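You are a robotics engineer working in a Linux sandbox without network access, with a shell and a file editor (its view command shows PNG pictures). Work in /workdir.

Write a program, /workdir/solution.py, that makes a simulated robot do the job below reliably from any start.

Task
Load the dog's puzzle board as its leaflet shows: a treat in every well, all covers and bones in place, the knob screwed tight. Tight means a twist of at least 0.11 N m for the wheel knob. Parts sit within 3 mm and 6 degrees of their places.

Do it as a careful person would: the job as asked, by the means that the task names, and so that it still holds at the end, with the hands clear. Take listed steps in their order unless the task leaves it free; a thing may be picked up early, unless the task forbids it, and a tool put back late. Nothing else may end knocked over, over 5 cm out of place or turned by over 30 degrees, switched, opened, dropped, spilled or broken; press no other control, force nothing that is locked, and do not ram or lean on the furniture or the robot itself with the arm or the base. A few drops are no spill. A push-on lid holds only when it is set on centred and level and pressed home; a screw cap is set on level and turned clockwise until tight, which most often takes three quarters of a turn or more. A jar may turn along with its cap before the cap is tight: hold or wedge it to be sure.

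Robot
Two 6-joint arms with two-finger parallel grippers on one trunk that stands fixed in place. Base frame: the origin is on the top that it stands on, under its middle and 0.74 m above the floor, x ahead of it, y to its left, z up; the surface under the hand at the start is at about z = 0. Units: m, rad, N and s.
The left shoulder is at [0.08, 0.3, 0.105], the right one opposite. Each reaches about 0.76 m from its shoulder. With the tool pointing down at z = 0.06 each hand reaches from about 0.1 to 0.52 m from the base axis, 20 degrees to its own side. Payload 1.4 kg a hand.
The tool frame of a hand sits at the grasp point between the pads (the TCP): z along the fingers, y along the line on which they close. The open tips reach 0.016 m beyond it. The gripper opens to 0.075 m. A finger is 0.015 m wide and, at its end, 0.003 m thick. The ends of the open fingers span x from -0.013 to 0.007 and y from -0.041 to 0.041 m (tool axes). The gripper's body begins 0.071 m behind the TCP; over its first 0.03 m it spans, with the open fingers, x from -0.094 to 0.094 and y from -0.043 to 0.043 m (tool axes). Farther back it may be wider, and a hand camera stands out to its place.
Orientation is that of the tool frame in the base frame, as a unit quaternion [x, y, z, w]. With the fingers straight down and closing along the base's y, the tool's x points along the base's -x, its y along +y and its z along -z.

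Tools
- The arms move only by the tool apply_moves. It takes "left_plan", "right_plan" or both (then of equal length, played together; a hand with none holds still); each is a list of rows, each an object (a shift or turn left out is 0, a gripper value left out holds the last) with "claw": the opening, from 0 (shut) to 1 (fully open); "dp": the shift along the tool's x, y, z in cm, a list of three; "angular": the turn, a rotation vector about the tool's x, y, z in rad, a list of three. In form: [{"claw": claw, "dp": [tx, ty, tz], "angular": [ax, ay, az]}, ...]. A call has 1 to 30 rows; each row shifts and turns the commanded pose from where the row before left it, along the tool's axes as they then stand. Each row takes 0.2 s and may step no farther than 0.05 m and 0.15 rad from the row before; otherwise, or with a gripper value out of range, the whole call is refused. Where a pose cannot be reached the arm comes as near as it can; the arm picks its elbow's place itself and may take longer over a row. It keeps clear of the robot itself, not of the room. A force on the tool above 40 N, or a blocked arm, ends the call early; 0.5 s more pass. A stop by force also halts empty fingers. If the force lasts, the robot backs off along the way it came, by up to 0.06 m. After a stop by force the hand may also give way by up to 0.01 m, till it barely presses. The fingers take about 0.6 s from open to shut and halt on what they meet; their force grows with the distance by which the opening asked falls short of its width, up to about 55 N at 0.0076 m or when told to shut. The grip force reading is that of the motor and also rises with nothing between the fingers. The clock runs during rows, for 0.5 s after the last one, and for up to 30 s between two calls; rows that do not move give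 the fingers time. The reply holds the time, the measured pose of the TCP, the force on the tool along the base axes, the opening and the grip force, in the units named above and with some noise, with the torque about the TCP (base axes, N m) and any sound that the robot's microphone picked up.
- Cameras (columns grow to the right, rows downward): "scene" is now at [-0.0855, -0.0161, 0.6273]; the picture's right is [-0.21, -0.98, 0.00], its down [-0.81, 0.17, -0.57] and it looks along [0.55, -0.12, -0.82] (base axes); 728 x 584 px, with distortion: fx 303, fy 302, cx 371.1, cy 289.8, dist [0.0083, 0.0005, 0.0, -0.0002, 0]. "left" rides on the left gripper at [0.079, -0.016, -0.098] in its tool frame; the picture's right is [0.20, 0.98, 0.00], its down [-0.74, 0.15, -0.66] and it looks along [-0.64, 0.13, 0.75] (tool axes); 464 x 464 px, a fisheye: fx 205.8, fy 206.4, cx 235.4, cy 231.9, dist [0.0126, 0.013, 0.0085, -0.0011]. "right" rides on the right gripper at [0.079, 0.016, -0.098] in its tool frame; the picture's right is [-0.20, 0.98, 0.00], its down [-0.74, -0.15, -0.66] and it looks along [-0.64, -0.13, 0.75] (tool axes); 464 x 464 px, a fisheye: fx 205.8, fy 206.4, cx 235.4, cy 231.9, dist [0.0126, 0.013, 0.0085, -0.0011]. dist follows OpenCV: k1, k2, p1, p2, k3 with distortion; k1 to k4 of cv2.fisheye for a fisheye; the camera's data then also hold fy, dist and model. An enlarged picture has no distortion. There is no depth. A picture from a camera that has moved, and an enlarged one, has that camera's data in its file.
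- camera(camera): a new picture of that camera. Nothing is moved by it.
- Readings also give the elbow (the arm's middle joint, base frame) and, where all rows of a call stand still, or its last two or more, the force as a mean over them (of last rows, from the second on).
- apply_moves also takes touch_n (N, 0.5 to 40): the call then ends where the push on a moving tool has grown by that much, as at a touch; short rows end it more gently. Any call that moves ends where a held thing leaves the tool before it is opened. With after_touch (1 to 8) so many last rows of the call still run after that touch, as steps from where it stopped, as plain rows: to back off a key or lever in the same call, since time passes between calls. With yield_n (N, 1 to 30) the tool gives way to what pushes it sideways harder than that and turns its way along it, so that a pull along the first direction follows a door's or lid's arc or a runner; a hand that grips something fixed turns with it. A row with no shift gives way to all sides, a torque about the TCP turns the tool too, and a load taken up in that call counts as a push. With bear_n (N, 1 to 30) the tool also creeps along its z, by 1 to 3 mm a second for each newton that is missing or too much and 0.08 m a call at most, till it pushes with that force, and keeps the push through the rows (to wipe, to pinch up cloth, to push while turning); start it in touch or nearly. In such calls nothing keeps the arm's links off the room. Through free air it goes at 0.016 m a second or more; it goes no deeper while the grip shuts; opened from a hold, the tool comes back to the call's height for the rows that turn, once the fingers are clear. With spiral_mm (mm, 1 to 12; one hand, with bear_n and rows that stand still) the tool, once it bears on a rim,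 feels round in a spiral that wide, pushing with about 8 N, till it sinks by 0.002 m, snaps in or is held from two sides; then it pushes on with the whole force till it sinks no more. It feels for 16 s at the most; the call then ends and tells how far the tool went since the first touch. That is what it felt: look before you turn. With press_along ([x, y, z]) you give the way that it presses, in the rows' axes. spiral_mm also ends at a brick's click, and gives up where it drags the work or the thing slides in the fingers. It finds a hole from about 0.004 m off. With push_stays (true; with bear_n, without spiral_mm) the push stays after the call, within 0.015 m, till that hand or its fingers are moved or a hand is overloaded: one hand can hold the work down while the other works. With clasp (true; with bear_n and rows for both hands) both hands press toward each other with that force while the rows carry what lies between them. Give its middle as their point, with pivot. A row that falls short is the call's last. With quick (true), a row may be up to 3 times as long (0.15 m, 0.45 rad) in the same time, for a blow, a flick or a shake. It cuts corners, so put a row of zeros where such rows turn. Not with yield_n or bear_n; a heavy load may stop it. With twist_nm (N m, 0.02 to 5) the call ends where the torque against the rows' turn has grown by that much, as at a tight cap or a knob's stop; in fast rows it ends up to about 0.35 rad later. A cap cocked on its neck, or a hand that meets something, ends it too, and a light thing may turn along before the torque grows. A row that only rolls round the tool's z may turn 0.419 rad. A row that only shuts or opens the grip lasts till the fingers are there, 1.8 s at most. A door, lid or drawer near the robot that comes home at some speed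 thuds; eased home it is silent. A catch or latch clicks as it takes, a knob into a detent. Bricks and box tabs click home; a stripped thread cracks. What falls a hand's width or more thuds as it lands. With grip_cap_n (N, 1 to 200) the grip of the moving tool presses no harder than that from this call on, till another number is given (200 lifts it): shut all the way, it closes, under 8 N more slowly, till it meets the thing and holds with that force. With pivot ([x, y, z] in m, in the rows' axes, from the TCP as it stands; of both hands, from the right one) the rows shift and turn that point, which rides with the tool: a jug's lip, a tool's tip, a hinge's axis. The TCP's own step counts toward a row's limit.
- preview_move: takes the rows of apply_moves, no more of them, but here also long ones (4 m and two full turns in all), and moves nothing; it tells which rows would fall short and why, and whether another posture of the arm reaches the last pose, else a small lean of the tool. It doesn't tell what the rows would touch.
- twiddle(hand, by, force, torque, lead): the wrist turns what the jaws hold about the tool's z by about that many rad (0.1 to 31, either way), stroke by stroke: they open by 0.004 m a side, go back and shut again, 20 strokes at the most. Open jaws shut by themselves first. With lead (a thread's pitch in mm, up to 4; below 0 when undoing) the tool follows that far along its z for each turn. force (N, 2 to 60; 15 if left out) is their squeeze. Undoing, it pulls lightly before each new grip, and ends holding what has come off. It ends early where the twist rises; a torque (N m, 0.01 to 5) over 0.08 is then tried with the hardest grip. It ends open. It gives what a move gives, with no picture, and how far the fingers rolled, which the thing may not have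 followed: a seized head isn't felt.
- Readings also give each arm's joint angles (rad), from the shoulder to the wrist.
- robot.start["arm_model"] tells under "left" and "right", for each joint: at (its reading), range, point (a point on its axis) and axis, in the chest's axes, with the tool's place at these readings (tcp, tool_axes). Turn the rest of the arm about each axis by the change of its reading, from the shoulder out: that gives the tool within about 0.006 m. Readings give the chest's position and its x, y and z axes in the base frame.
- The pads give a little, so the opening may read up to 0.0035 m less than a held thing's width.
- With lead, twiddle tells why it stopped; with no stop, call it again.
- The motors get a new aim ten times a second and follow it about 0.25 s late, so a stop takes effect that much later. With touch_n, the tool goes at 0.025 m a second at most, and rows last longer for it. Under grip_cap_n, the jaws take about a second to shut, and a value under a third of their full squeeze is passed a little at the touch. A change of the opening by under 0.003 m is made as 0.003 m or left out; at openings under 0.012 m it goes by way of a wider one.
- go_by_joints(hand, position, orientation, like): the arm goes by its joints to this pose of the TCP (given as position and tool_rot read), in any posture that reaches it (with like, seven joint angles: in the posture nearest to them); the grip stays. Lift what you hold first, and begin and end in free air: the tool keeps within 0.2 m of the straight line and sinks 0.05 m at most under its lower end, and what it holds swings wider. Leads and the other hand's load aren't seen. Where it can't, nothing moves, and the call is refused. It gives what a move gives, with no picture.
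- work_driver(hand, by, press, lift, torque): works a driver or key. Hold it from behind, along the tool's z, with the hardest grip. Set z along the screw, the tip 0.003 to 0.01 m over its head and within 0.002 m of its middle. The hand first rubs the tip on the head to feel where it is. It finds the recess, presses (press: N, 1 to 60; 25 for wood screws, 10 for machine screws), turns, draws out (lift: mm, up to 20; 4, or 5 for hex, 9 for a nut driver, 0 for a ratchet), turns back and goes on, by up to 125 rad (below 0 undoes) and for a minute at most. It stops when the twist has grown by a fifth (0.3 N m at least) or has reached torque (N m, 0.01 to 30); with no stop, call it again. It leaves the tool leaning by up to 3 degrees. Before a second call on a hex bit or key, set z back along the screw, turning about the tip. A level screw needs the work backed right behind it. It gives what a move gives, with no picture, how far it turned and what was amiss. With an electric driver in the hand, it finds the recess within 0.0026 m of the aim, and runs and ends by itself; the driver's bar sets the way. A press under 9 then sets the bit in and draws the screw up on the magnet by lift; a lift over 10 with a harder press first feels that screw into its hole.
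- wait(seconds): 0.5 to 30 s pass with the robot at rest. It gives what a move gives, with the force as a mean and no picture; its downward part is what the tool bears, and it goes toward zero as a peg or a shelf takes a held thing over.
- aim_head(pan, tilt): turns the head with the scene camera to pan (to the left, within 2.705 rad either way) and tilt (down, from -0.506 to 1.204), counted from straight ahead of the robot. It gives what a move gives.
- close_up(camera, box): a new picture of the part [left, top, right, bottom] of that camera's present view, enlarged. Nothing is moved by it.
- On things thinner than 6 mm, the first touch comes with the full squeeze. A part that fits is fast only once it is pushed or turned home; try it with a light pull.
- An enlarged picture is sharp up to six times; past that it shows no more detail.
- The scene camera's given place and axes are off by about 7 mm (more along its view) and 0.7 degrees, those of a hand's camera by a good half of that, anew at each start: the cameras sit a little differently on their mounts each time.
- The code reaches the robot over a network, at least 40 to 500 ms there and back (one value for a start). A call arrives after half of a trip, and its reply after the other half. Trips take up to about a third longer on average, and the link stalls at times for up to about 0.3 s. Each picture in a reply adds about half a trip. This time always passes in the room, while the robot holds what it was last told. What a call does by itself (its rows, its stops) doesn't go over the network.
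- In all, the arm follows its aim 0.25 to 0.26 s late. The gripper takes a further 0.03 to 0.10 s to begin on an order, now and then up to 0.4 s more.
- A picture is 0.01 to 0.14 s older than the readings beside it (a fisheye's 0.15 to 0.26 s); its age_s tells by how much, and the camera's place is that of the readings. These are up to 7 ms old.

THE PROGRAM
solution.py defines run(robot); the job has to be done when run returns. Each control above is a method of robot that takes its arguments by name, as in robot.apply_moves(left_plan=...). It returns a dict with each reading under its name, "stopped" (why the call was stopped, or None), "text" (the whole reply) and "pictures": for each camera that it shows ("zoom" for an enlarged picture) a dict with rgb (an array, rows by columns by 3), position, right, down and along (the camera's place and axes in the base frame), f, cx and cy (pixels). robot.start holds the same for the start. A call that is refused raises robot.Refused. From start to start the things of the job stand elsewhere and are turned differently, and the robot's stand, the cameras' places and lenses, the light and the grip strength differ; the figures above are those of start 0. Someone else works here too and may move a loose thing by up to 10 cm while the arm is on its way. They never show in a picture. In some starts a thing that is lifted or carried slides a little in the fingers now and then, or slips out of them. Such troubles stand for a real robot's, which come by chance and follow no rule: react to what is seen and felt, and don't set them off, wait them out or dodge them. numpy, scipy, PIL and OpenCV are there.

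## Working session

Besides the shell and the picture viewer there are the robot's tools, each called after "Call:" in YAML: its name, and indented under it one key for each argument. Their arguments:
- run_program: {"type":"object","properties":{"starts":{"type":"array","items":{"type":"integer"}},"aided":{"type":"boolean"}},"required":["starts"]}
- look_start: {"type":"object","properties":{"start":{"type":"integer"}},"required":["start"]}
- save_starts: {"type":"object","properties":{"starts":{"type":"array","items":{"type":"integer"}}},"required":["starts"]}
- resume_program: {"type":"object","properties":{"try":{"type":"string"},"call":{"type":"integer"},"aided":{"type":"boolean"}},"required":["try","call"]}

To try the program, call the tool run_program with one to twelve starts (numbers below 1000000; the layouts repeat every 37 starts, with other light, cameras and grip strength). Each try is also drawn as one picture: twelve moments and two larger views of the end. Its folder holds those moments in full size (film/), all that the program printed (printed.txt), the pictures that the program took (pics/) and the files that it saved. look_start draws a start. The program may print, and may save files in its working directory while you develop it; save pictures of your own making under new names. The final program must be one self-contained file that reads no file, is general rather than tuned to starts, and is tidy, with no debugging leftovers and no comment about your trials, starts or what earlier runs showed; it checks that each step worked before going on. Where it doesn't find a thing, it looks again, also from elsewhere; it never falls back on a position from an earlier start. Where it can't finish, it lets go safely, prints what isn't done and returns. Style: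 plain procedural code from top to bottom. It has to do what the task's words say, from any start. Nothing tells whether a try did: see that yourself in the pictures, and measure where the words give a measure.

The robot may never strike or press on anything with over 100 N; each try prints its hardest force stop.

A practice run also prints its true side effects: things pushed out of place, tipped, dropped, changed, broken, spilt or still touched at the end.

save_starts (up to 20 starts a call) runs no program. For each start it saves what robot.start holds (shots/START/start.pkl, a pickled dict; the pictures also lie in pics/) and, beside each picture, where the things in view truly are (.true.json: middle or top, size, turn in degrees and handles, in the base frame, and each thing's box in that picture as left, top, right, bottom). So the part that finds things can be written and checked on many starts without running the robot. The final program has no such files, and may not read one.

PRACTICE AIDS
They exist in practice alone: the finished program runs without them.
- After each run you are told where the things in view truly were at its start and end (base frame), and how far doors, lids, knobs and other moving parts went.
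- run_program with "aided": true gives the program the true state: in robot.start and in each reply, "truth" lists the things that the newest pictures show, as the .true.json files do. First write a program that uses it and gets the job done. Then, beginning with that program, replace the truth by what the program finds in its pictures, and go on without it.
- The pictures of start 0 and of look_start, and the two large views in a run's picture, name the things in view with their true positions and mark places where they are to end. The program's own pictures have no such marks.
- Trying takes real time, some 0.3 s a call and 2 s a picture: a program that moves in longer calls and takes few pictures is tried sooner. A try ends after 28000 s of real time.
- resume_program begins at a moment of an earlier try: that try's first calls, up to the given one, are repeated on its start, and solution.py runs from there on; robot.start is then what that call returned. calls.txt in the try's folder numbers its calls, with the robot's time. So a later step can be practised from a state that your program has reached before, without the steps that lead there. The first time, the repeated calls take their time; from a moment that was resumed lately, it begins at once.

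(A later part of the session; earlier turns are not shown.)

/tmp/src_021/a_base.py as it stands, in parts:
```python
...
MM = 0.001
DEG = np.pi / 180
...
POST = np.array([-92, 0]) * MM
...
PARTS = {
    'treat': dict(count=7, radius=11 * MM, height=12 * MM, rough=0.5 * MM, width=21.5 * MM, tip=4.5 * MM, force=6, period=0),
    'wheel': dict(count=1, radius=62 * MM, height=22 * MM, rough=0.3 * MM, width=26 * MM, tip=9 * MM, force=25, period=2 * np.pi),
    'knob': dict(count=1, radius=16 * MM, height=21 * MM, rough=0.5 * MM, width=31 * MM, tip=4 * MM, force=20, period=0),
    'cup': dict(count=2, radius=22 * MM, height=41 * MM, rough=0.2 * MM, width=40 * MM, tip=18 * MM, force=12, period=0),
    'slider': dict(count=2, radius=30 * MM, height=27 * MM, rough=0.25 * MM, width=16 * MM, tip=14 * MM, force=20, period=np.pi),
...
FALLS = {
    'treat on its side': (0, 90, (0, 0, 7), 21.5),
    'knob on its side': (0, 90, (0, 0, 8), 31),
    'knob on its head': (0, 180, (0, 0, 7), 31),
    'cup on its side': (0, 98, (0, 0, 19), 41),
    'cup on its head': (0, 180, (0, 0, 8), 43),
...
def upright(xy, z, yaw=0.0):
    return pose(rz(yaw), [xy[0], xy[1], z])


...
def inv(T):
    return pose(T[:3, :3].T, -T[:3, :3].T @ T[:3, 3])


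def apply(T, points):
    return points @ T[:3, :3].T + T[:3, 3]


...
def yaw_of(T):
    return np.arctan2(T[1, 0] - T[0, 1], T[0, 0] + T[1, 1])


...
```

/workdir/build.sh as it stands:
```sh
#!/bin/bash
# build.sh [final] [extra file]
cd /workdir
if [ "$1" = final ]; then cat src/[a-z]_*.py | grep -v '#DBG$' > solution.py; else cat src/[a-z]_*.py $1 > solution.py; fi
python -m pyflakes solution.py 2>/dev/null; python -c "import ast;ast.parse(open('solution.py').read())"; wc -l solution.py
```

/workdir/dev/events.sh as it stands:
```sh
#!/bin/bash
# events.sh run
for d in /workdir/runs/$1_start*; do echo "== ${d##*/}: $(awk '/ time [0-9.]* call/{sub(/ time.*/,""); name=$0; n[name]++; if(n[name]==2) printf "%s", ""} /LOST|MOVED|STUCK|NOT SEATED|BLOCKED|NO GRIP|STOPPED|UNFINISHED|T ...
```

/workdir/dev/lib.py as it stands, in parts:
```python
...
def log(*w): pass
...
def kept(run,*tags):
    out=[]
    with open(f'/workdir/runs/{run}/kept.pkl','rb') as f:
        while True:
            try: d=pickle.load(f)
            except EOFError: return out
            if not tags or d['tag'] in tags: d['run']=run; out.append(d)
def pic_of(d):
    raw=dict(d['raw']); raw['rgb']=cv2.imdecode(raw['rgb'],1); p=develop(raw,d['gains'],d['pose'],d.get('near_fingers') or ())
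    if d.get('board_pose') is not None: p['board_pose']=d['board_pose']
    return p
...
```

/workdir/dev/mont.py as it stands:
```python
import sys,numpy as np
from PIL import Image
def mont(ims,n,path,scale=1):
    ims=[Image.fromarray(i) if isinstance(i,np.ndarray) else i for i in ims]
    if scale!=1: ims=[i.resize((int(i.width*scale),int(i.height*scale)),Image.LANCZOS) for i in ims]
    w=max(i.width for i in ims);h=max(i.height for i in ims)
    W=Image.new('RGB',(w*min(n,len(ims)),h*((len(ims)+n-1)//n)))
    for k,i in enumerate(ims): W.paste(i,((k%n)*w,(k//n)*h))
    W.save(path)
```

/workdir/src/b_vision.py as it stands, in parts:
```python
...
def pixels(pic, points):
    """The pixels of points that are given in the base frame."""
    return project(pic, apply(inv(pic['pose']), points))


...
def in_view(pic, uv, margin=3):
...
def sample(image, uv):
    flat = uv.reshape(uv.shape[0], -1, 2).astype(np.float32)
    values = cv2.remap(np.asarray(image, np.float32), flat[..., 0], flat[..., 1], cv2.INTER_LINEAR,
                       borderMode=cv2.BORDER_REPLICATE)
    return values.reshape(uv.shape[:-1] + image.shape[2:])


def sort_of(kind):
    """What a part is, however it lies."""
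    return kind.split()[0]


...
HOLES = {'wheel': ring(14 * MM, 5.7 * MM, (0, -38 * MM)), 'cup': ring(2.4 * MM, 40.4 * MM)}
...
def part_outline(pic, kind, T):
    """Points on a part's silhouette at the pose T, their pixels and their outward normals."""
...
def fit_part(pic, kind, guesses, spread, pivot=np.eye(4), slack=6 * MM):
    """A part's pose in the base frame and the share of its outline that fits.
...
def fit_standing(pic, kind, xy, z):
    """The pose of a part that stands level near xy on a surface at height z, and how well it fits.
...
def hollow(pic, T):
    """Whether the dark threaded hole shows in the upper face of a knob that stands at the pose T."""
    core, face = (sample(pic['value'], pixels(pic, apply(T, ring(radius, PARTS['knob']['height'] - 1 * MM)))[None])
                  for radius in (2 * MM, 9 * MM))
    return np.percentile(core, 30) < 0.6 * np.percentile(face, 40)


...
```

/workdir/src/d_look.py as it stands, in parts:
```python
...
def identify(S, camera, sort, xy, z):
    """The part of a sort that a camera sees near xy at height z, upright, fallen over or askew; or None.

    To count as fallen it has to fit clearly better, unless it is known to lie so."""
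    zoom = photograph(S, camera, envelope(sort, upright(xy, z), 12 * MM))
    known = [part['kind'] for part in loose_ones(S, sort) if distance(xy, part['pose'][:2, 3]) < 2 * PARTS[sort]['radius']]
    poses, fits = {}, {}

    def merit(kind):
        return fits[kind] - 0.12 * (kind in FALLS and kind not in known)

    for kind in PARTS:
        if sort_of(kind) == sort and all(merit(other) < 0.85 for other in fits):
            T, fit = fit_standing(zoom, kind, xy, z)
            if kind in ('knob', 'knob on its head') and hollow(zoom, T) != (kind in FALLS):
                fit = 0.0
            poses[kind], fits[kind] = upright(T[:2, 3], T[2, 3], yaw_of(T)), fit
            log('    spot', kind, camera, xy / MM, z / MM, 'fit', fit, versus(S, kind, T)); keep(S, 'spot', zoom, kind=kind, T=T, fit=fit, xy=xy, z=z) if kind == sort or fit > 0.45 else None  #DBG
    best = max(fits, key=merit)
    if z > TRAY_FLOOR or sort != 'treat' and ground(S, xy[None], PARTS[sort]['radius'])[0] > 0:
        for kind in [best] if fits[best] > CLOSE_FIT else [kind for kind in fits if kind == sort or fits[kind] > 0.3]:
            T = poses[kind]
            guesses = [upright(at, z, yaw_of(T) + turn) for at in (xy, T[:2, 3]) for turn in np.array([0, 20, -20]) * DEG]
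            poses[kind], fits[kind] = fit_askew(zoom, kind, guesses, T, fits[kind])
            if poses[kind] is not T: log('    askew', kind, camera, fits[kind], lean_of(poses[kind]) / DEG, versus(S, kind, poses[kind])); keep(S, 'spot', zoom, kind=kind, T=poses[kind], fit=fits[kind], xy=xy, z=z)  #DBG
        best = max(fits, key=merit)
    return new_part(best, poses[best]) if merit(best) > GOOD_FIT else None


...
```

```bash
cd /workdir && python - <<'EOF'
import sys; sys.path.insert(0,'dev'); from ed import *
sub(B,"< 0.6 * np.percentile(face, 40)","< 0.68 * np.percentile(face, 40)")
sub(D,'''        if sort_of(kind) == sort and all(merit(other) < 0.85 for other in fits):
            T, fit = fit_standing(zoom, kind, xy, z)
            if kind in ('knob', 'knob on its head') and hollow(zoom, T) != (kind in FALLS):
                fit = 0.0
''','''        if sort_of(kind) == sort and (sort == 'knob' or all(merit(other) < 0.85 for other in fits)):
            T, fit = fit_standing(zoom, kind, xy, z)
''')
sub(D,'''    best = max(fits, key=merit)
    if z > TRAY''','''    if sort == 'knob':
        del fits['knob' if hollow(zoom, poses['knob on its head']) else 'knob on its head']
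    best = max(fits, key=merit)
    if z > TRAY''')
EOF
./build.sh && cat > /tmp/t.py <<'EOF'
import sys; sys.path.insert(0,'/workdir/dev')
from lib import *
import glob
for r in sorted(glob.glob('/workdir/runs/021_*')+glob.glob('/workdir/runs/018_*')):
    r=r.split('/')[-1]
    out=[]
    for d in kept(r,'spot'):
        if d['kind']=='knob' and (d.get('hand') or len(out)<1 or r[:3]=='021' and d['n']>190):
            p=pic_of(d); xy=d.get('xy',d['T'][:2,3]); z=d.get('z',0)
            f={k:fit_standing(p,k,xy,z) for k in PARTS if 'knob' in k}
            out.append(f"{d['n']}{(d.get('hand') or 'S')[0]}:{int(hollow(p,f['knob on its head'][0]))}"+str([round(v[1],2) for v in f.values()]))
    print(r,*out[:3],*out[8:14])
EOF
python /tmp/t.py
```

```text
2195 solution.py
018_start0 12S:0[1.0, 0.68, 0.98] 167l:0[0.9, 0.51, 0.86]
018_start1 12S:0[0.95, 0.94, 0.78] 172r:0[0.98, 0.59, 0.9]
018_start10 13S:0[0.85, 0.7, 0.82]
018_start11 12S:0[0.94, 0.71, 0.59] 192r:0[0.98, 0.58, 0.79]
018_start12 12S:0[1.0, 0.94, 0.76] 170r:0[0.94, 0.6, 0.94] 174l:0[0.83, 0.41, 0.85]
018_start13 12S:0[0.93, 0.74, 0.92] 162r:0[0.79, 0.45, 0.79]
018_start2 12S:0[0.9, 0.88, 0.79] 170r:0[0.93, 0.53, 0.93]
018_start3 12S:0[0.96, 0.6, 0.86] 176r:0[0.88, 0.46, 0.83]
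018_start5 12S:0[0.99, 0.97, 0.72] 183r:0[0.86, 0.52, 0.83]
018_start7 12S:0[1.0, 0.98, 0.76] 178r:0[0.82, 0.54, 0.72]
018_start8 12S:0[1.0, 0.89, 0.7] 189r:0[0.99, 0.59, 0.67]
018_start9 12S:0[0.83, 0.7, 0.59] 197r:0[0.85, 0.44, 0.71]
021_start0 12S:0[0.99, 0.63, 0.99] 190l:0[0.98, 0.39, 0.54] 203S:1[0.94, 0.63, 0.91] 327S:1[0.96, 0.62, 0.95] 347S:1[0.95, 0.65, 0.96] 367S:1[0.94, 0.64, 0.94] 375l:1[0.57, 0.3, 0.72] 404S:1[0.94, 0.65, 0.94] 425S:1[0.92, 0.64, 0.92]
021_start13 12S:0[0.89, 0.72, 0.91] 190r:0[0.99, 0.43, 0.6] 203S:1[0.9, 0.7, 0.85] 315l:1[0.75, 0.42, 0.75] 328S:0[0.41, 0.87, 0.44] 336l:0[0.27, 0.98, 0.34] 349S:1[0.94, 0.88, 0.87] 370S:1[0.99, 0.82, 0.86] 390S:1[0.98, 0.8, 0.9]
021_start3 12S:0[0.96, 0.62, 0.89]
```

Call:
run_program:
  starts: [14,15,16,17,18,19,0,1,9,10,13,5]
  aided: true

```text
start 14: the program ran to its end; ended at 1216 s after 662 calls; force stops 0; side effects: none; picture: runs/023_start14/film.png
truly, at the start (base frame, m): puzzle board middle [0.363, 0.251, 0.033], turned -91.0 degrees; dog treat middle [0.322, 0.55, 0.01], turned -86.0 degrees; dog treat middle [0.368, 0.581, 0.01], turned -63.0 degrees; dog treat middle [0.364, 0.636, 0.01], turned -40.0 degrees; dog treat middle [0.315, 0.66, 0.01], turned -17.0 degrees; dog treat middle [0.269, 0.63, 0.01], turned 6.0 degrees; dog treat middle [0.272, 0.575, 0.01], turned 29.0 degrees; dog treat middle [0.318, 0.605, 0.01], turned 52.0 degrees; puzzle wheel middle [0.532, -0.042, 0.011], turned -10.0 degrees; hiding cup middle [0.515, 0.192, 0.021], turned 173.0 degrees; hiding cup middle [0.196, 0.285, 0.021], turned -175.0 degrees; puzzle slider middle [0.384, -0.167, 0.014], turned 136.0 degrees; locking bone middle [0.333, -0.032, 0.011], turned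 -32.0 degrees; puzzle slider middle [0.223, 0.064, 0.014], turned 154.0 degrees; locking bone middle [0.102, -0.028, 0.011], turned 55.0 degrees; wheel knob middle [0.498, 0.08, 0.011], turned -91.0 degrees
truly, at the end (base frame, m): puzzle board middle [0.363, 0.251, 0.033], turned -91.0 degrees; puzzle wheel middle [0.365, 0.343, 0.044], turned -91.0 degrees; hiding cup middle [0.404, 0.243, 0.047], turned 174.0 degrees; hiding cup middle [0.321, 0.244, 0.047], turned -173.0 degrees; puzzle slider middle [0.389, 0.124, 0.04], turned -91.0 degrees; locking bone middle [0.337, 0.182, 0.037], turned 89.0 degrees; puzzle slider middle [0.389, 0.182, 0.04], turned -91.0 degrees; locking bone middle [0.335, 0.125, 0.037], turned 89.0 degrees; wheel knob middle [0.364, 0.343, 0.066], turned -1.0 degrees

start 15: the program ran to its end; ended at 1162 s after 701 calls; force stops 0; side effects: none; picture: runs/023_start15/film.png
truly, at the start (base frame, m): puzzle board middle [0.36, 0.16, 0.033], turned -90.0 degrees; dog treat middle [0.359, 0.432, 0.01], turned -119.0 degrees; dog treat middle [0.414, 0.432, 0.01], turned -96.0 degrees; dog treat middle [0.441, 0.48, 0.01], turned -73.0 degrees; dog treat middle [0.413, 0.528, 0.01], turned -50.0 degrees; dog treat middle [0.358, 0.527, 0.01], turned -27.0 degrees; dog treat middle [0.331, 0.479, 0.01], turned -4.0 degrees; dog treat middle [0.386, 0.48, 0.01], turned 19.0 degrees; puzzle wheel middle [0.146, -0.127, 0.011], turned 83.0 degrees; hiding cup middle [0.496, 0.259, 0.021], turned 110.0 degrees; hiding cup middle [0.54, 0.113, 0.021], turned 4.0 degrees; puzzle slider middle [0.102, 0.131, 0.014], turned 21.0 degrees; locking bone middle [0.507, -0.008, 0.011], turned 157.0 degrees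; puzzle slider middle [0.433, -0.153, 0.014], turned 150.0 degrees; locking bone middle [0.167, 0.076, 0.011], turned 0.0 degrees; wheel knob middle [0.506, -0.178, 0.011], turned 165.0 degrees
truly, at the end (base frame, m): puzzle board middle [0.36, 0.16, 0.033], turned -90.0 degrees; puzzle wheel middle [0.359, 0.252, 0.044], turned -87.0 degrees; hiding cup middle [0.402, 0.152, 0.047], turned 99.0 degrees; hiding cup middle [0.318, 0.152, 0.047], turned -8.0 degrees; puzzle slider middle [0.387, 0.091, 0.04], turned 90.0 degrees; locking bone middle [0.333, 0.034, 0.037], turned 91.0 degrees; puzzle slider middle [0.387, 0.035, 0.04], turned -90.0 degrees; locking bone middle [0.334, 0.092, 0.037], turned -90.0 degrees; wheel knob middle [0.36, 0.252, 0.066], turned 162.0 degrees

start 16: the program ran to its end; ended at 1324 s after 676 calls; force stops 0; side effects: none; picture: runs/023_start16/film.png
truly, at the start (base frame, m): puzzle board middle [0.241, 0.068, 0.033], turned -91.0 degrees; dog treat middle [0.281, 0.341, 0.01], turned -88.0 degrees; dog treat middle [0.327, 0.371, 0.01], turned -65.0 degrees; dog treat middle [0.325, 0.426, 0.01], turned -42.0 degrees; dog treat middle [0.276, 0.451, 0.01], turned -19.0 degrees; dog treat middle [0.229, 0.422, 0.01], turned 4.0 degrees; dog treat middle [0.232, 0.367, 0.01], turned 27.0 degrees; dog treat middle [0.278, 0.396, 0.01], turned 50.0 degrees; puzzle wheel middle [0.6, -0.248, 0.011], turned 40.0 degrees; hiding cup middle [0.528, -0.036, 0.021], turned -175.0 degrees; hiding cup middle [0.43, 0.237, 0.021], turned -167.0 degrees; puzzle slider middle [0.258, -0.195, 0.014], turned 109.0 degrees; locking bone middle [0.188, -0.162, 0.011], turned -17.0 degrees; puzzle slider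 middle [0.313, -0.266, 0.014], turned -63.0 degrees; locking bone middle [0.381, -0.175, 0.011], turned 75.0 degrees; wheel knob middle [0.387, -0.039, 0.011], turned 103.0 degrees
truly, at the end (base frame, m): puzzle board middle [0.241, 0.068, 0.033], turned -91.0 degrees; dog treat middle [0.266, 0.002, 0.018], turned -168.0 degrees; dog treat middle [0.264, -0.057, 0.018], turned -134.0 degrees; dog treat middle [0.198, 0.06, 0.018], turned -19.0 degrees; puzzle wheel middle [0.242, 0.161, 0.044], turned -93.0 degrees; hiding cup middle [0.2, 0.061, 0.047], turned -136.0 degrees; hiding cup middle [0.284, 0.059, 0.047], turned -168.0 degrees; puzzle slider middle [0.267, -0.001, 0.04], turned 89.0 degrees; locking bone middle [0.211, -0.057, 0.037], turned -91.0 degrees; puzzle slider middle [0.266, -0.059, 0.04], turned -91.0 degrees; locking bone middle [0.213, -0.001, 0.037], turned 89.0 degrees; wheel knob middle [0.243, 0.16, 0.066], turned 103.0 degrees

start 17: the program ran to its end; ended at 1349 s after 737 calls; force stops 0; side effects: none; picture: runs/023_start17/film.png
truly, at the start (base frame, m): puzzle board middle [0.339, -0.055, 0.033], turned 89.0 degrees; dog treat middle [0.448, 0.213, 0.01], turned -72.0 degrees; dog treat middle [0.485, 0.254, 0.01], turned -49.0 degrees; dog treat middle [0.468, 0.307, 0.01], turned -26.0 degrees; dog treat middle [0.414, 0.318, 0.01], turned -3.0 degrees; dog treat middle [0.377, 0.277, 0.01], turned 20.0 degrees; dog treat middle [0.394, 0.224, 0.01], turned 43.0 degrees; dog treat middle [0.431, 0.266, 0.01], turned 66.0 degrees; puzzle wheel middle [0.454, -0.314, 0.011], turned -86.0 degrees; hiding cup middle [0.198, 0.121, 0.021], turned -90.0 degrees; hiding cup middle [0.499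, -0.178, 0.021], turned 9.0 degrees; puzzle slider middle [0.4, -0.481, 0.014], turned 135.0 degrees; locking bone middle [0.158, -0.195, 0.011], turned 64.0 degrees; puzzle slider middle [0.22, -0.31, 0.014], turned 62.0 degrees; locking bone middle [0.253, -0.419, 0.011], turned -153.0 degrees; wheel knob middle [0.328, -0.403, 0.011], turned -5.0 degrees
truly, at the end (base frame, m): puzzle board middle [0.339, -0.055, 0.033], turned 89.0 degrees; puzzle wheel middle [0.337, -0.147, 0.044], turned 91.0 degrees; hiding cup middle [0.296, -0.045, 0.047], turned -59.0 degrees; hiding cup middle [0.381, -0.046, 0.047], turned 29.0 degrees; puzzle slider middle [0.315, 0.072, 0.04], turned 89.0 degrees; locking bone middle [0.368, 0.072, 0.037], turned 90.0 degrees; puzzle slider middle [0.313, 0.014, 0.04], turned -92.0 degrees; locking bone middle [0.367, 0.014, 0.037], turned -91.0 degrees; wheel knob middle [0.337, -0.147, 0.066], turned -14.0 degrees

start 18: the program ran to its end; ended at 1096 s after 725 calls; force stops 0; side effects: none; picture: runs/023_start18/film.png
truly, at the start (base frame, m): puzzle board middle [0.31, 0.01, 0.033], turned -90.0 degrees; dog treat middle [0.346, 0.273, 0.01], turned -88.0 degrees; dog treat middle [0.393, 0.302, 0.01], turned -65.0 degrees; dog treat middle [0.392, 0.357, 0.01], turned -42.0 degrees; dog treat middle [0.343, 0.383, 0.01], turned -19.0 degrees; dog treat middle [0.297, 0.354, 0.01], turned 4.0 degrees; dog treat middle [0.298, 0.299, 0.01], turned 27.0 degrees; dog treat middle [0.345, 0.328, 0.01], turned 50.0 degrees; puzzle wheel middle [0.352, -0.288, 0.011], turned 0.0 degrees; hiding cup middle [0.089, 0.058, 0.021], turned -16.0 degrees; hiding cup middle [0.116, -0.016, 0.021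], turned 85.0 degrees; puzzle slider middle [0.468, 0.058, 0.014], turned -130.0 degrees; locking bone middle [0.446, -0.174, 0.011], turned -91.0 degrees; locking bone middle [0.22, -0.252, 0.011], turned -178.0 degrees; wheel knob middle [0.113, -0.103, 0.011], turned 77.0 degrees; treat tray middle [0.345, 0.328, 0.005], turned -88.0 degrees
truly, at the end (base frame, m): puzzle board middle [0.31, 0.01, 0.033], turned -90.0 degrees; dog treat middle [0.337, -0.116, 0.018], turned -107.0 degrees; puzzle wheel middle [0.309, 0.102, 0.044], turned -88.0 degrees; hiding cup middle [0.268, 0.002, 0.047], turned 5.0 degrees; hiding cup middle [0.351, 0.002, 0.047], turned 87.0 degrees; puzzle slider middle [0.336, -0.058, 0.04], turned -91.0 degrees; locking bone middle [0.284, -0.057, 0.037], turned -90.0 degrees; puzzle slider middle [0.337, -0.117, 0.04], turned -90.0 degrees; locking bone middle [0.283, -0.115, 0.037], turned -90.0 degrees; wheel knob middle [0.309, 0.102, 0.066], turned 79.0 degrees

start 19: the program ran to its end; ended at 1087 s after 648 calls; force stops 0; side effects: none; picture: runs/023_start19/film.png
truly, at the start (base frame, m): puzzle board middle [0.215, -0.071, 0.033], turned -82.0 degrees; dog treat middle [0.413, 0.185, 0.01], turned -86.0 degrees; dog treat middle [0.459, 0.215, 0.01], turned -63.0 degrees; dog treat middle [0.455, 0.27, 0.01], turned -40.0 degrees; dog treat middle [0.406, 0.294, 0.01], turned -17.0 degrees; dog treat middle [0.36, 0.264, 0.01], turned 6.0 degrees; dog treat middle [0.364, 0.209, 0.01], turned 29.0 degrees; dog treat middle [0.41, 0.24, 0.01], turned 52.0 degrees; puzzle wheel middle [0.483, -0.429, 0.011], turned -60.0 degrees; hiding cup middle [0.199, 0.195, 0.021], turned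 -14.0 degrees; hiding cup middle [0.594, 0.305, 0.021], turned 40.0 degrees; puzzle slider middle [0.411, -0.117, 0.014], turned 149.0 degrees; locking bone middle [0.382, -0.238, 0.011], turned 154.0 degrees; puzzle slider middle [0.345, -0.368, 0.014], turned 64.0 degrees; locking bone middle [0.235, -0.387, 0.011], turned 34.0 degrees; wheel knob middle [0.503, -0.226, 0.011], turned -170.0 degrees
truly, at the end (base frame, m): puzzle board middle [0.216, -0.071, 0.033], turned -82.0 degrees; dog treat middle [0.251, -0.134, 0.018], turned -146.0 degrees; dog treat middle [0.258, -0.191, 0.018], turned -115.0 degrees; puzzle wheel middle [0.203, 0.02, 0.044], turned -75.0 degrees; hiding cup middle [0.258, -0.074, 0.047], turned 13.0 degrees; hiding cup middle [0.175, -0.084, 0.047], turned -2.0 degrees; puzzle slider middle [0.251, -0.134, 0.04], turned 98.0 degrees; locking bone middle [0.199, -0.141, 0.037], turned -82.0 degrees; puzzle slider middle [0.26, -0.191, 0.04], turned 98.0 degrees; locking bone middle [0.208, -0.199, 0.037], turned 98.0 degrees; wheel knob middle [0.203, 0.02, 0.066], turned -172.0 degrees
Not done: wheel (not seen to sit right).

start 0: the program ran to its end; ended at 1220 s after 746 calls; force stops 0; side effects: none; picture: runs/023_start0/film.png
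truly, at the start (base frame, m): puzzle board middle [0.36, -0.04, 0.033], turned -90.0 degrees; dog treat middle [0.381, 0.206, 0.01], turned -89.0 degrees; dog treat middle [0.428, 0.235, 0.01], turned -66.0 degrees; dog treat middle [0.427, 0.29, 0.01], turned -43.0 degrees; dog treat middle [0.379, 0.316, 0.01], turned -20.0 degrees; dog treat middle [0.332, 0.288, 0.01], turned 3.0 degrees; dog treat middle [0.333, 0.233, 0.01], turned 26.0 degrees; dog treat middle [0.38, 0.261, 0.01], turned 49.0 degrees; puzzle wheel middle [0.487, -0.388, 0.011], turned -97.0 degrees; hiding cup middle [0.445, -0.269, 0.021], turned 136.0 degrees; hiding cup middle [0.508, 0.014, 0.021], turned -22.0 degrees; puzzle slider middle [0.34, -0.298, 0.014], turned 112.0 degrees; locking bone middle [0.224, -0.284, 0.011], turned -40.0 degrees; puzzle slider middle [0.516, -0.09, 0.014], turned -35.0 degrees; locking bone middle [0.332, -0.423, 0.011], turned 83.0 degrees; wheel knob middle [0.127, -0.138, 0.011], turned -36.0 degrees
truly, at the end (base frame, m): puzzle board middle [0.286, -0.034, 0.033], turned -89.0 degrees; dog treat middle [0.315, -0.159, 0.018], turned -130.0 degrees; dog treat middle [0.315, -0.101, 0.018], turned -107.0 degrees; puzzle wheel middle [0.285, 0.058, 0.044], turned -88.0 degrees; hiding cup middle [0.328, -0.04, 0.047], turned 118.0 degrees; hiding cup middle [0.245, -0.043, 0.047], turned -59.0 degrees; puzzle slider middle [0.315, -0.101, 0.04], turned 91.0 degrees; locking bone middle [0.264, -0.159, 0.037], turned 92.0 degrees; puzzle slider middle [0.316, -0.159, 0.04], turned 91.0 degrees; locking bone middle [0.262, -0.102, 0.037], turned 91.0 degrees; wheel knob middle [0.285, 0.058, 0.066], turned -34.0 degrees

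start 1: the program ran to its end; ended at 1018 s after 687 calls; force stops 0; side effects: none; picture: runs/023_start1/film.png
truly, at the start (base frame, m): puzzle board middle [0.322, -0.038, 0.033], turned -90.0 degrees; dog treat middle [0.307, 0.195, 0.01], turned -92.0 degrees; dog treat middle [0.355, 0.221, 0.01], turned -69.0 degrees; dog treat middle [0.357, 0.276, 0.01], turned -46.0 degrees; dog treat middle [0.31, 0.305, 0.01], turned -23.0 degrees; dog treat middle [0.262, 0.279, 0.01], turned 0.0 degrees; dog treat middle [0.26, 0.224, 0.01], turned 23.0 degrees; dog treat middle [0.308, 0.25, 0.01], turned 46.0 degrees; puzzle wheel middle [0.475, -0.416, 0.011], turned 99.0 degrees; hiding cup middle [0.458, 0.187, 0.021], turned 163.0 degrees; hiding cup middle [0.187, 0.082, 0.021], turned -124.0 degrees; puzzle slider middle [0.153, -0.044, 0.014], turned -144.0 degrees; locking bone middle [0.14, -0.181, 0.011], turned 108.0 degrees; puzzle slider middle [0.469, -0.014, 0.014], turned 45.0 degrees; locking bone middle [0.233, -0.28, 0.011], turned 129.0 degrees; wheel knob middle [0.478, -0.228, 0.011], turned -73.0 degrees
truly, at the end (base frame, m): puzzle board middle [0.322, -0.038, 0.033], turned -90.0 degrees; dog treat middle [0.347, -0.105, 0.018], turned -149.0 degrees; dog treat middle [0.348, -0.165, 0.018], turned 45.0 degrees; puzzle wheel middle [0.322, 0.054, 0.044], turned -90.0 degrees; hiding cup middle [0.279, -0.045, 0.047], turned 164.0 degrees; hiding cup middle [0.363, -0.045, 0.047], turned -144.0 degrees; puzzle slider middle [0.349, -0.106, 0.04], turned 90.0 degrees; locking bone middle [0.296, -0.165, 0.037], turned 90.0 degrees; puzzle slider middle [0.349, -0.165, 0.04], turned -90.0 degrees; locking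 bone middle [0.296, -0.105, 0.037], turned -90.0 degrees; wheel knob middle [0.321, 0.054, 0.066], turned -82.0 degrees

start 9: the program ran to its end; ended at 1102 s after 673 calls; force stops 0; side effects: none; picture: runs/023_start9/film.png
truly, at the start (base frame, m): puzzle board middle [0.314, -0.098, 0.033], turned -91.0 degrees; dog treat middle [0.366, 0.154, 0.01], turned -94.0 degrees; dog treat middle [0.415, 0.178, 0.01], turned -71.0 degrees; dog treat middle [0.42, 0.233, 0.01], turned -48.0 degrees; dog treat middle [0.374, 0.264, 0.01], turned -25.0 degrees; dog treat middle [0.325, 0.24, 0.01], turned -2.0 degrees; dog treat middle [0.32, 0.186, 0.01], turned 21.0 degrees; dog treat middle [0.37, 0.209, 0.01], turned 44.0 degrees; puzzle wheel middle [0.463, -0.403, 0.011], turned -69.0 degrees; hiding cup middle [0.544, 0.228, 0.021], turned -87.0 degrees; hiding cup middle [0.088, -0.002, 0.021], turned 108.0 degrees; puzzle slider middle [0.148, -0.087, 0.014], turned -70.0 degrees; locking bone middle [0.296, -0.56, 0.011], turned 78.0 degrees; puzzle slider middle [0.239, -0.385, 0.014], turned -170.0 degrees; locking bone middle [0.234, -0.469, 0.011], turned 49.0 degrees; wheel knob middle [0.448, -0.039, 0.011], turned -40.0 degrees
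truly, at the end (base frame, m): puzzle board middle [0.314, -0.098, 0.033], turned -91.0 degrees; dog treat middle [0.338, -0.226, 0.018], turned 33.0 degrees; dog treat middle [0.34, -0.167, 0.018], turned -116.0 degrees; dog treat middle [0.271, -0.106, 0.018], turned 53.0 degrees; puzzle wheel middle [0.316, -0.006, 0.044], turned -91.0 degrees; hiding cup middle [0.356, -0.108, 0.047], turned -137.0 degrees; hiding cup middle [0.273, -0.106, 0.047], turned 107.0 degrees; puzzle slider middle [0.34, -0.167, 0.04], turned -91.0 degrees; locking bone middle [0.284, -0.223, 0.037], turned -91.0 degrees; puzzle slider middle [0.339, -0.225, 0.04], turned -91.0 degrees; locking bone middle [0.286, -0.166, 0.037], turned 89.0 degrees; wheel knob middle [0.315, -0.006, 0.066], turned -151.0 degrees

start 10: the program ran to its end; ended at 1164 s after 789 calls; force stops 0; side effects: none; picture: runs/023_start10/film.png
truly, at the start (base frame, m): puzzle board middle [0.36, 0.01, 0.033], turned -90.0 degrees; dog treat middle [0.311, 0.275, 0.01], turned -77.0 degrees; dog treat middle [0.351, 0.312, 0.01], turned -54.0 degrees; dog treat middle [0.339, 0.366, 0.01], turned -31.0 degrees; dog treat middle [0.286, 0.382, 0.01], turned -8.0 degrees; dog treat middle [0.246, 0.344, 0.01], turned 15.0 degrees; dog treat middle [0.259, 0.291, 0.01], turned 38.0 degrees; dog treat middle [0.299, 0.328, 0.01], turned 61.0 degrees; puzzle wheel middle [0.578, -0.328, 0.011], turned -94.0 degrees; hiding cup middle [0.523, -0.088, 0.021], turned 85.0 degrees; hiding cup middle [0.516, 0.339, 0.021], turned 169.0 degrees; puzzle slider middle [0.314, -0.334, 0.014], turned -62.0 degrees; locking bone middle [0.44, -0.224, 0.011], turned -176.0 degrees; puzzle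 slider middle [0.179, -0.146, 0.014], turned 60.0 degrees; locking bone middle [0.412, -0.429, 0.011], turned -35.0 degrees; wheel knob middle [0.234, -0.302, 0.011], turned 86.0 degrees
truly, at the end (base frame, m): puzzle board middle [0.36, 0.01, 0.033], turned -90.0 degrees; dog treat middle [0.385, -0.058, 0.018], turned -120.0 degrees; puzzle wheel middle [0.359, 0.103, 0.044], turned -90.0 degrees; hiding cup middle [0.318, 0.002, 0.047], turned 85.0 degrees; hiding cup middle [0.402, 0.003, 0.047], turned -91.0 degrees; puzzle slider middle [0.387, -0.115, 0.04], turned -89.0 degrees; locking bone middle [0.332, -0.058, 0.037], turned -90.0 degrees; puzzle slider middle [0.387, -0.057, 0.04], turned -90.0 degrees; locking bone middle [0.335, -0.117, 0.037], turned 90.0 degrees; wheel knob middle [0.359, 0.102, 0.066], turned 87.0 degrees

start 13: the program ran to its end; ended at 1149 s after 698 calls; force stops 0; side effects: none; picture: runs/023_start13/film.png
truly, at the start (base frame, m): puzzle board middle [0.195, -0.016, 0.033], turned 104.0 degrees; dog treat middle [0.462, 0.333, 0.01], turned -64.0 degrees; dog treat middle [0.493, 0.379, 0.01], turned -41.0 degrees; dog treat middle [0.469, 0.428, 0.01], turned -18.0 degrees; dog treat middle [0.415, 0.432, 0.01], turned 5.0 degrees; dog treat middle [0.384, 0.387, 0.01], turned 28.0 degrees; dog treat middle [0.408, 0.337, 0.01], turned 51.0 degrees; dog treat middle [0.439, 0.383, 0.01], turned 74.0 degrees; puzzle wheel middle [0.511, -0.317, 0.011], turned -66.0 degrees; hiding cup middle [0.464, 0.172, 0.021], turned -74.0 degrees; hiding cup middle [0.245, 0.231, 0.021], turned 11.0 degrees; puzzle slider middle [0.424, 0.076, 0.014], turned 102.0 degrees; locking bone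 middle [0.241, -0.245, 0.011], turned -72.0 degrees; puzzle slider middle [0.401, -0.122, 0.014], turned -125.0 degrees; locking bone middle [0.513, 0.082, 0.011], turned 124.0 degrees; wheel knob middle [0.368, 0.006, 0.011], turned 49.0 degrees
truly, at the end (base frame, m): puzzle board middle [0.195, -0.016, 0.033], turned 104.0 degrees; puzzle wheel middle [0.217, -0.105, 0.044], turned 104.0 degrees; hiding cup middle [0.235, 0.002, 0.047], turned -69.0 degrees; hiding cup middle [0.152, -0.018, 0.047], turned 14.0 degrees; puzzle slider middle [0.153, 0.043, 0.04], turned 104.0 degrees; locking bone middle [0.205, 0.058, 0.037], turned -77.0 degrees; puzzle slider middle [0.139, 0.101, 0.04], turned 104.0 degrees; locking bone middle [0.192, 0.112, 0.037], turned 104.0 degrees; wheel knob middle [0.217, -0.105, 0.066], turned 61.0 degrees

start 5: the program ran to its end; ended at 1145 s after 710 calls; force stops 0; side effects: none; picture: runs/023_start5/film.png
truly, at the start (base frame, m): puzzle board middle [0.338, -0.055, 0.033], turned -94.0 degrees; dog treat middle [0.298, 0.214, 0.01], turned -75.0 degrees; dog treat middle [0.337, 0.252, 0.01], turned -52.0 degrees; dog treat middle [0.322, 0.306, 0.01], turned -29.0 degrees; dog treat middle [0.269, 0.32, 0.01], turned -6.0 degrees; dog treat middle [0.23, 0.281, 0.01], turned 17.0 degrees; dog treat middle [0.244, 0.228, 0.01], turned 40.0 degrees; dog treat middle [0.283, 0.267, 0.01], turned 63.0 degrees; puzzle wheel middle [0.601, -0.372, 0.011], turned 58.0 degrees; hiding cup middle [0.483, 0.203, 0.021], turned 57.0 degrees; hiding cup middle [0.491, -0.12, 0.021], turned -17.0 degrees; puzzle slider middle [0.144, -0.146, 0.014], turned -2.0 degrees; locking bone middle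 [0.375, -0.386, 0.011], turned -83.0 degrees; puzzle slider middle [0.427, -0.3, 0.014], turned -156.0 degrees; locking bone middle [0.232, -0.385, 0.011], turned -7.0 degrees; wheel knob middle [0.48, -0.388, 0.011], turned 81.0 degrees
truly, at the end (base frame, m): puzzle board middle [0.338, -0.056, 0.033], turned -94.0 degrees; dog treat middle [0.358, -0.124, 0.018], turned -147.0 degrees; dog treat middle [0.357, -0.185, 0.018], turned 46.0 degrees; puzzle wheel middle [0.344, 0.036, 0.044], turned -94.0 degrees; hiding cup middle [0.294, -0.061, 0.047], turned 31.0 degrees; hiding cup middle [0.38, -0.066, 0.047], turned -21.0 degrees; puzzle slider middle [0.36, -0.125, 0.04], turned -94.0 degrees; locking bone middle [0.308, -0.121, 0.037], turned 86.0 degrees; puzzle slider middle [0.357, -0.184, 0.04], turned -94.0 degrees; locking bone middle [0.305, -0.179, 0.037], turned 86.0 degrees; wheel knob middle [0.343, 0.036, 0.066], turned 156.0 degrees
```

```bash
cd /workdir && dev/events.sh 023 130; grep -h "check.*wheel" runs/023_start19/log.txt runs/023_start15/log.txt runs/023_start16/log.txt runs/023_start18/log.txt| cut -c1-170; cat runs/023_start19/printed.txt; ls runs/023_start19
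```

```text
== 023_start0: 
   knob: STOPPED apply_moves 866.9 stopped in row 18 (left hand): the torque grew by the amount asked; the commanded pose is now the measu
   rounds:
== 023_start1: 
   knob: STOPPED apply_moves 747.1 stopped in row 3 (right hand): the torque grew by the amount asked; the commanded pose is now the measu
   rounds: treat 7 x2
== 023_start10: 
   knob: STOPPED apply_moves 821.2 stopped in row 10 (right hand): the torque grew by the amount asked; the commanded pose is now the meas
   slider 2: STUCK slider 2
   audit: NOT SEATED bone 2
   rounds: treat 7 x2
== 023_start13: 
   treat 1: MOVED treat [-10.87 27.24 0.51]
   knob: STOPPED apply_moves 764.4 stopped in row 19 (right hand): the torque grew by the amount asked; the commanded pose is now the meas
   knob: STOPPED apply_moves 782.5 stopped in row 3 (right hand): the torque grew by the amount asked; the commanded pose is now the measu
   rounds: treat 1 x2
== 023_start14: 
   knob: STOPPED apply_moves 827.0 stopped in row 12 (left hand): the torque grew by the amount asked; the commanded pose is now the measu
   rounds: wheel x2 slider 2 x2
== 023_start15: 
   knob: STOPPED apply_moves 769.8 stopped in row 12 (left hand): the torque grew by the amount asked; the commanded pose is now the measu
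      2    slider 2: STUCK slider 2
   rounds: knob x2
== 023_start16: 
   knob: STOPPED apply_moves 926.8 stopped in row 8 (left hand): the torque grew by the amount asked; the commanded pose is now the measur
   rounds: wheel x2
== 023_start17: 
   knob: STOPPED apply_moves 887.5 stopped in row 10 (right hand): the torque grew by the amount asked; the commanded pose is now the meas
   slider 1: MOVED slider [95.53 23.6 -1.1 ]
   slider 1: STUCK slider 1
   rounds: slider 1 x2 treat 2 x2
== 023_start18: 
   knob: STOPPED apply_moves 725.6 stopped in row 18 (left hand): the torque grew by the amount asked; the commanded pose is now the measu
   slider 1: STUCK slider 1
   rounds: slider 2 x2
== 023_start19: 
   knob: STOPPED apply_moves 756.2 stopped in row 12 (right hand): the torque grew by the amount asked; the commanded pose is now the meas
      2    audit: NOT SEATED wheel
   audit:UNFINISHED ['wheel'] not seen to sit right
   rounds:
== 023_start5: 
   knob: STOPPED apply_moves 830.7 stopped in row 15 (right hand): the torque grew by the amount asked; the commanded pose is now the meas
   audit: NOT SEATED bone 2
   rounds: wheel x2 treat 7 x2
== 023_start9: 
   knob: STOPPED apply_moves 794.6 stopped in row 7 (right hand): the torque grew by the amount asked; the commanded pose is now the measu
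   rounds: treat 7 x2
     check right wheel 0.98 [-0.67  0.54  0.44  0.   -0.06  0.81] vs [-10.8, -0.6, 1.1, -0.7]
     check scene wheel 1.0 [ 0.34 -0.71  0.28  0.09 -0.04  6.83] vs [-11.6, -0.1, 0.3, -1.1]
     check right wheel 1.0 [ 0.13 -0.55  0.34  0.03  0.03  6.84] vs [-11.7, 0.0, 0.4, -1.1]
     check left wheel 0.99 [ 0.18 -0.77  0.47  0.03 -0.08 -0.17] vs [8.0, -9.6, 0.8, -1.7]
     check scene wheel 0.99 [ 0.2  -0.8   0.17  0.02  0.03  2.97] vs [8.5, -8.7, 0.2, -1.4]
     check left wheel 0.99 [-0.55 -0.23  0.42 -0.01 -0.01 -1.69] vs [-1.5, -1.4, 0.6, -0.1]
     check scene wheel 1.0 [-0.4  -0.43  0.21  0.03  0.04 -1.48] vs [0.2, -1.1, 0.2, 0.2]
     check right wheel 0.99 [-0.03 -0.39  0.14  0.07 -0.14  0.06] vs [-3.3, 7.6, 0.2, 1.8]
     check scene wheel 1.0 [ 0.26 -0.3   0.25  0.06  0.03  1.63] vs [-1.2, 7.1, 0.3, 1.4]
Not done: wheel (not seen to sit right).
calls.txt
film
film.png
kept.pkl
log.txt
pics
printed.txt
solution.py
states
```

View /workdir/runs/023_start19/film.png

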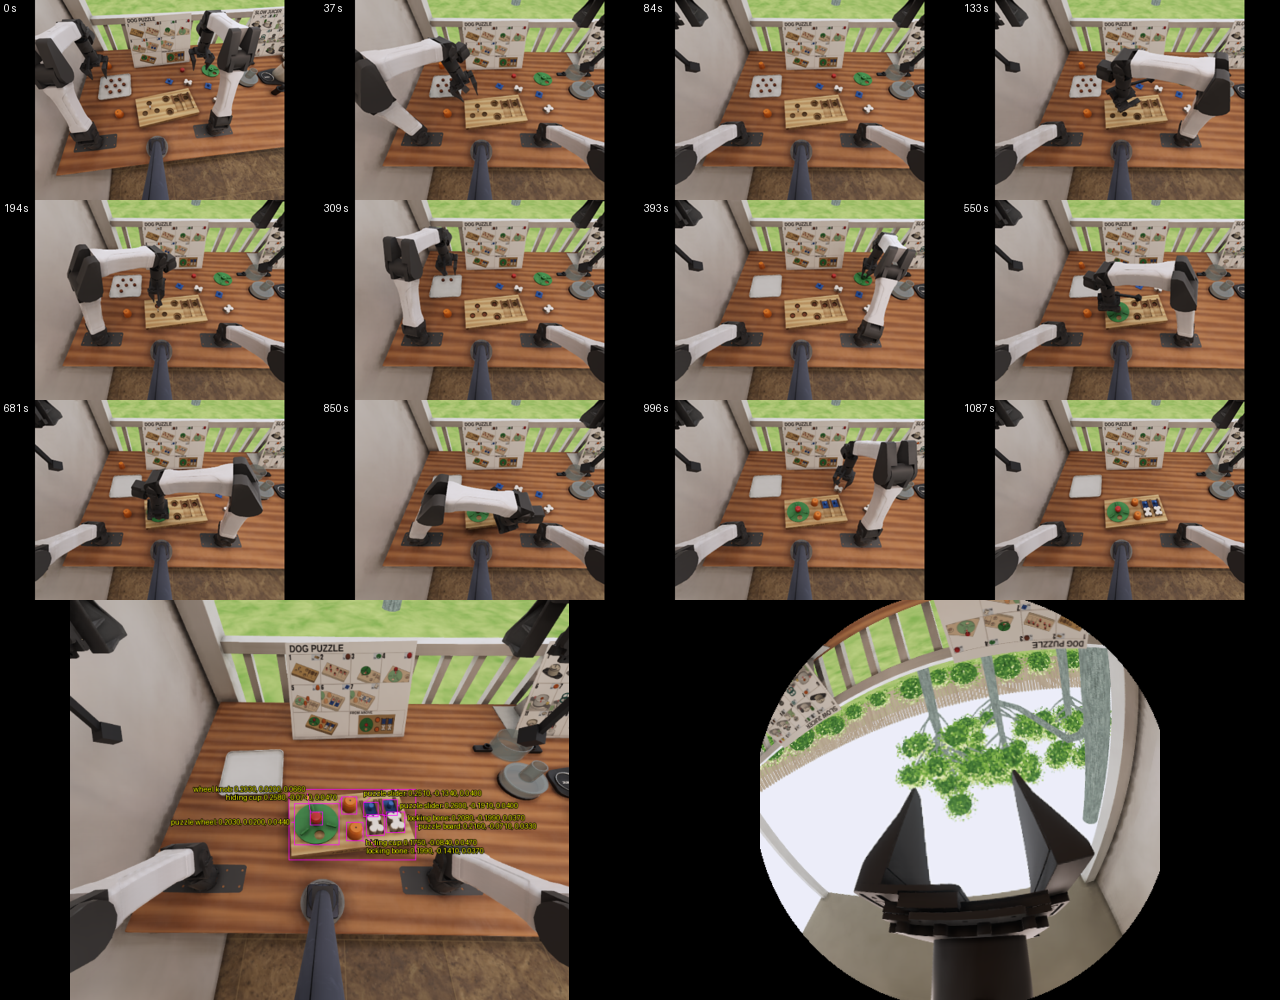

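```bash
cd /workdir && cat > dev/wheel_track.py <<'EOF'
import sys; sys.path.insert(0,'/workdir/dev')
from lib import *
import re
for r in sys.argv[1:]:
    marks=[(float(m.group(2)),m.group(1)) for m in (re.match(r'^(\S.*) time ([\d.]+) call',l) for l in open(f'/workdir/runs/{r}/log.txt')) if m]
    t0=[t for t,n in marks if n=='knob'][0]
    rest=upright(POST,0); last=None; out=[]
    for d in kept(r,'handboard','headboard'):
        if d['time']<t0-10 or d['board'] is None: continue
        name=[n for t,n in marks if t<=d['time']][-1]
        p=pic_of(d); b=p['pose']@d['board']
        if len(part_outline(p,'wheel',d['board']@rest)[0])<10: continue
        T,fit=fit_part(p,'wheel',[b@rest],np.array([5*MM,5*MM,.3*MM,.3*DEG,.3*DEG,10*DEG]),slack=2*MM)
        hole=pixels(p,apply(T,HOLES['wheel']))
        if fit<0.7 or not in_view(p,hole).all() or sample(p['finger'],hole[None]).max()>0.5: continue
        if name!=last: out.append('\n   '+name+':'); last=name
        out.append(f"{d['time']:.0f}:{yaw_of(inv(b)@T)/DEG:.1f}")
    print(r,*out)
EOF
python dev/wheel_track.py 023_start19 023_start15 023_start18 023_start17; grep "plan knob\|plan wheel" runs/023_start{19,15,18,17}/log.txt | cut -c1-130;  grep stroke runs/023_start19/log.txt | cut -c1-150
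```

```text
023_start19 
   wheel: 428:1.2 
   knob: 432:0.7 454:0.3 456:0.2 459:0.2 464:0.4 488:0.5 522:0.4 555:0.2 585:0.1 616:0.1 647:0.2 680:-0.1 710:0.2 740:0.0 767:-0.1 
   cup 1: 812:-2.8 817:0.5 821:0.6 
   cup 2: 825:-2.7 850:0.4 854:0.7 860:0.5 865:0.5 869:0.6 
   slider 1: 874:0.4 901:0.4 904:0.4 908:0.2 
   slider 2: 936:-118.2 
   bone 1: 1009:7.1 1019:6.4 
   bone 2: 1028:6.9 
   audit: 1069:6.8 1079:6.4
023_start15 
   wheel: 423:0.1 
   knob: 427:-0.2 484:-0.1 490:-0.1 495:-0.2 781:-59.3 
   cup 1: 797:-0.8 
   cup 2: 854:0.3 859:-0.2 865:0.1 871:0.2 
   slider 1: 880:0.7 898:0.7 
   slider 2: 933:0.3 959:0.2 964:0.3 968:-0.1 972:0.2 978:0.4 993:2.9 995:3.1 1001:3.4 1003:3.2 1007:3.1 1014:2.6 1021:2.7 1028:2.9 1030:3.2 1032:3.3 
   bone 1: 1062:3.3 
   audit: 1158:2.9
023_start18 
   wheel: 411:0.2 
   knob: 414:0.3 448:-0.3 451:-0.3 455:-0.2 478:-0.8 508:-0.9 536:-0.9 565:-0.9 596:-1.4 627:-1.4 656:-1.8 685:-1.7 714:-1.7 732:-1.7 
   cup 1: 741:-1.5 758:-0.8 760:-1.0 765:-1.0 770:-1.0 776:-0.9 781:-0.9 785:-1.0 
   cup 2: 789:-4.2 819:-0.2 824:-0.7 830:-0.7 834:-0.4 
   slider 1: 838:-0.5 845:-0.7 
   bone 1: 1036:1.8 
   bone 2: 1049:1.4 
   audit: 1093:1.7
023_start17 
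   knob: 560:0.2 625:0.0 656:0.1 687:1.7 718:1.6 749:1.6 780:1.7 810:1.7 841:1.6 872:1.9 899:1.6 
   cup 1: 914:2.2 941:1.0 948:0.8 955:0.9 960:1.0 966:0.9 
   cup 2: 971:0.9 1003:1.7 1010:1.3 1017:1.2 
   slider 1: 1027:1.2 1042:1.2 
   slider 2: 1192:1.4 1199:1.5 1206:1.4 1211:1.5 1214:1.4 
   bone 1: 1250:1.8 
   audit: 1342:1.2
runs/023_start19/log.txt:  plan wheel right 0.0 tilt 0.0 turn 40.0 from [ 465.66 -432.52    1.35] via False
runs/023_start19/log.txt:  plan knob right 0.0 tilt 0.0 turn 80.0 from [ 491.02 -230.79   -1.54] via False
runs/023_start15/log.txt:  plan wheel left 0.0 tilt 0.0 turn 90.0 from [ 144.64 -129.46    1.41] via False
runs/023_start15/log.txt:  plan knob right 3.0 tilt 0.0 turn 90.0 from [ 505.45 -191.06   -1.34] via [210.   0.   0.]
runs/023_start15/log.txt:  plan knob left 0.0 tilt 0.0 turn -0.0 from [209.57  -0.87   0.  ] via False
runs/023_start18/log.txt:  plan wheel right 1.15 tilt 8.0 turn 30.0 from [ 361.48 -279.22    0.69] via False
runs/023_start18/log.txt:  plan knob left 0.0 tilt 0.0 turn -0.0 from [ 117.   -101.63    0.97] via False
runs/023_start17/log.txt:  plan wheel right 0.0 tilt 0.0 turn -0.0 from [ 461.09 -305.47    0.94] via False
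runs/023_start17/log.txt:  plan knob right 0.0 tilt 0.0 turn -0.0 from [ 339.23 -398.13   -1.18] via False
     stroke 130 of 130 turns 0.36 felt 0.04 None [-1.3, -1.0, -1.2] vs [-10.7, -0.8, 0.6, 0.0]
     stroke 235 of 235 turns 1.01 felt 0.0 None [0.3, 0.6, -0.2] vs [-12.5, 0.3, -0.1, 0.0]
     stroke 235 of 235 turns 1.67 felt 0.06 None [-0.6, -1.2, 0.6] vs [-12.3, 0.3, -0.1, 0.0]
     stroke 235 of 235 turns 2.32 felt -0.01 None [1.2, 0.6, -0.1] vs [-11.3, -0.2, 1.0, 0.0]
     stroke 235 of 235 turns 2.97 felt 0.06 None [0.3, 0.5, -0.5] vs [-11.8, 0.1, -0.4, 0.0]
     stroke 235 of 235 turns 3.62 felt 0.06 None [-0.4, -0.1, 0.3] vs [-12.3, 0.3, 0.1, 0.0]
     stroke 235 of 235 turns 4.28 felt 0.05 None [-0.3, -0.4, 0.9] vs [-11.6, -0.4, -0.2, 0.0]
     stroke 235 of 235 turns 4.93 felt 0.06 None [0.0, 0.6, -0.4] vs [-11.0, -0.5, 0.0, 0.0]
     stroke 235 of 235 turns 5.58 felt 0.09 None [0.0, 0.9, 0.0] vs [-10.5, -1.3, -0.2, 0.0]
     stroke 200 of 235 turns 6.14 felt -0.04 None [-1.1, -1.3, 0.5] vs [-5.3, -2.5, 0.4, 0.0]
     stroke 20 of 60 turns 6.19 felt 0.28 0.26 [0.9, 1.4, 0.2] vs [-10.8, -1.1, 0.3, 0.0]
```

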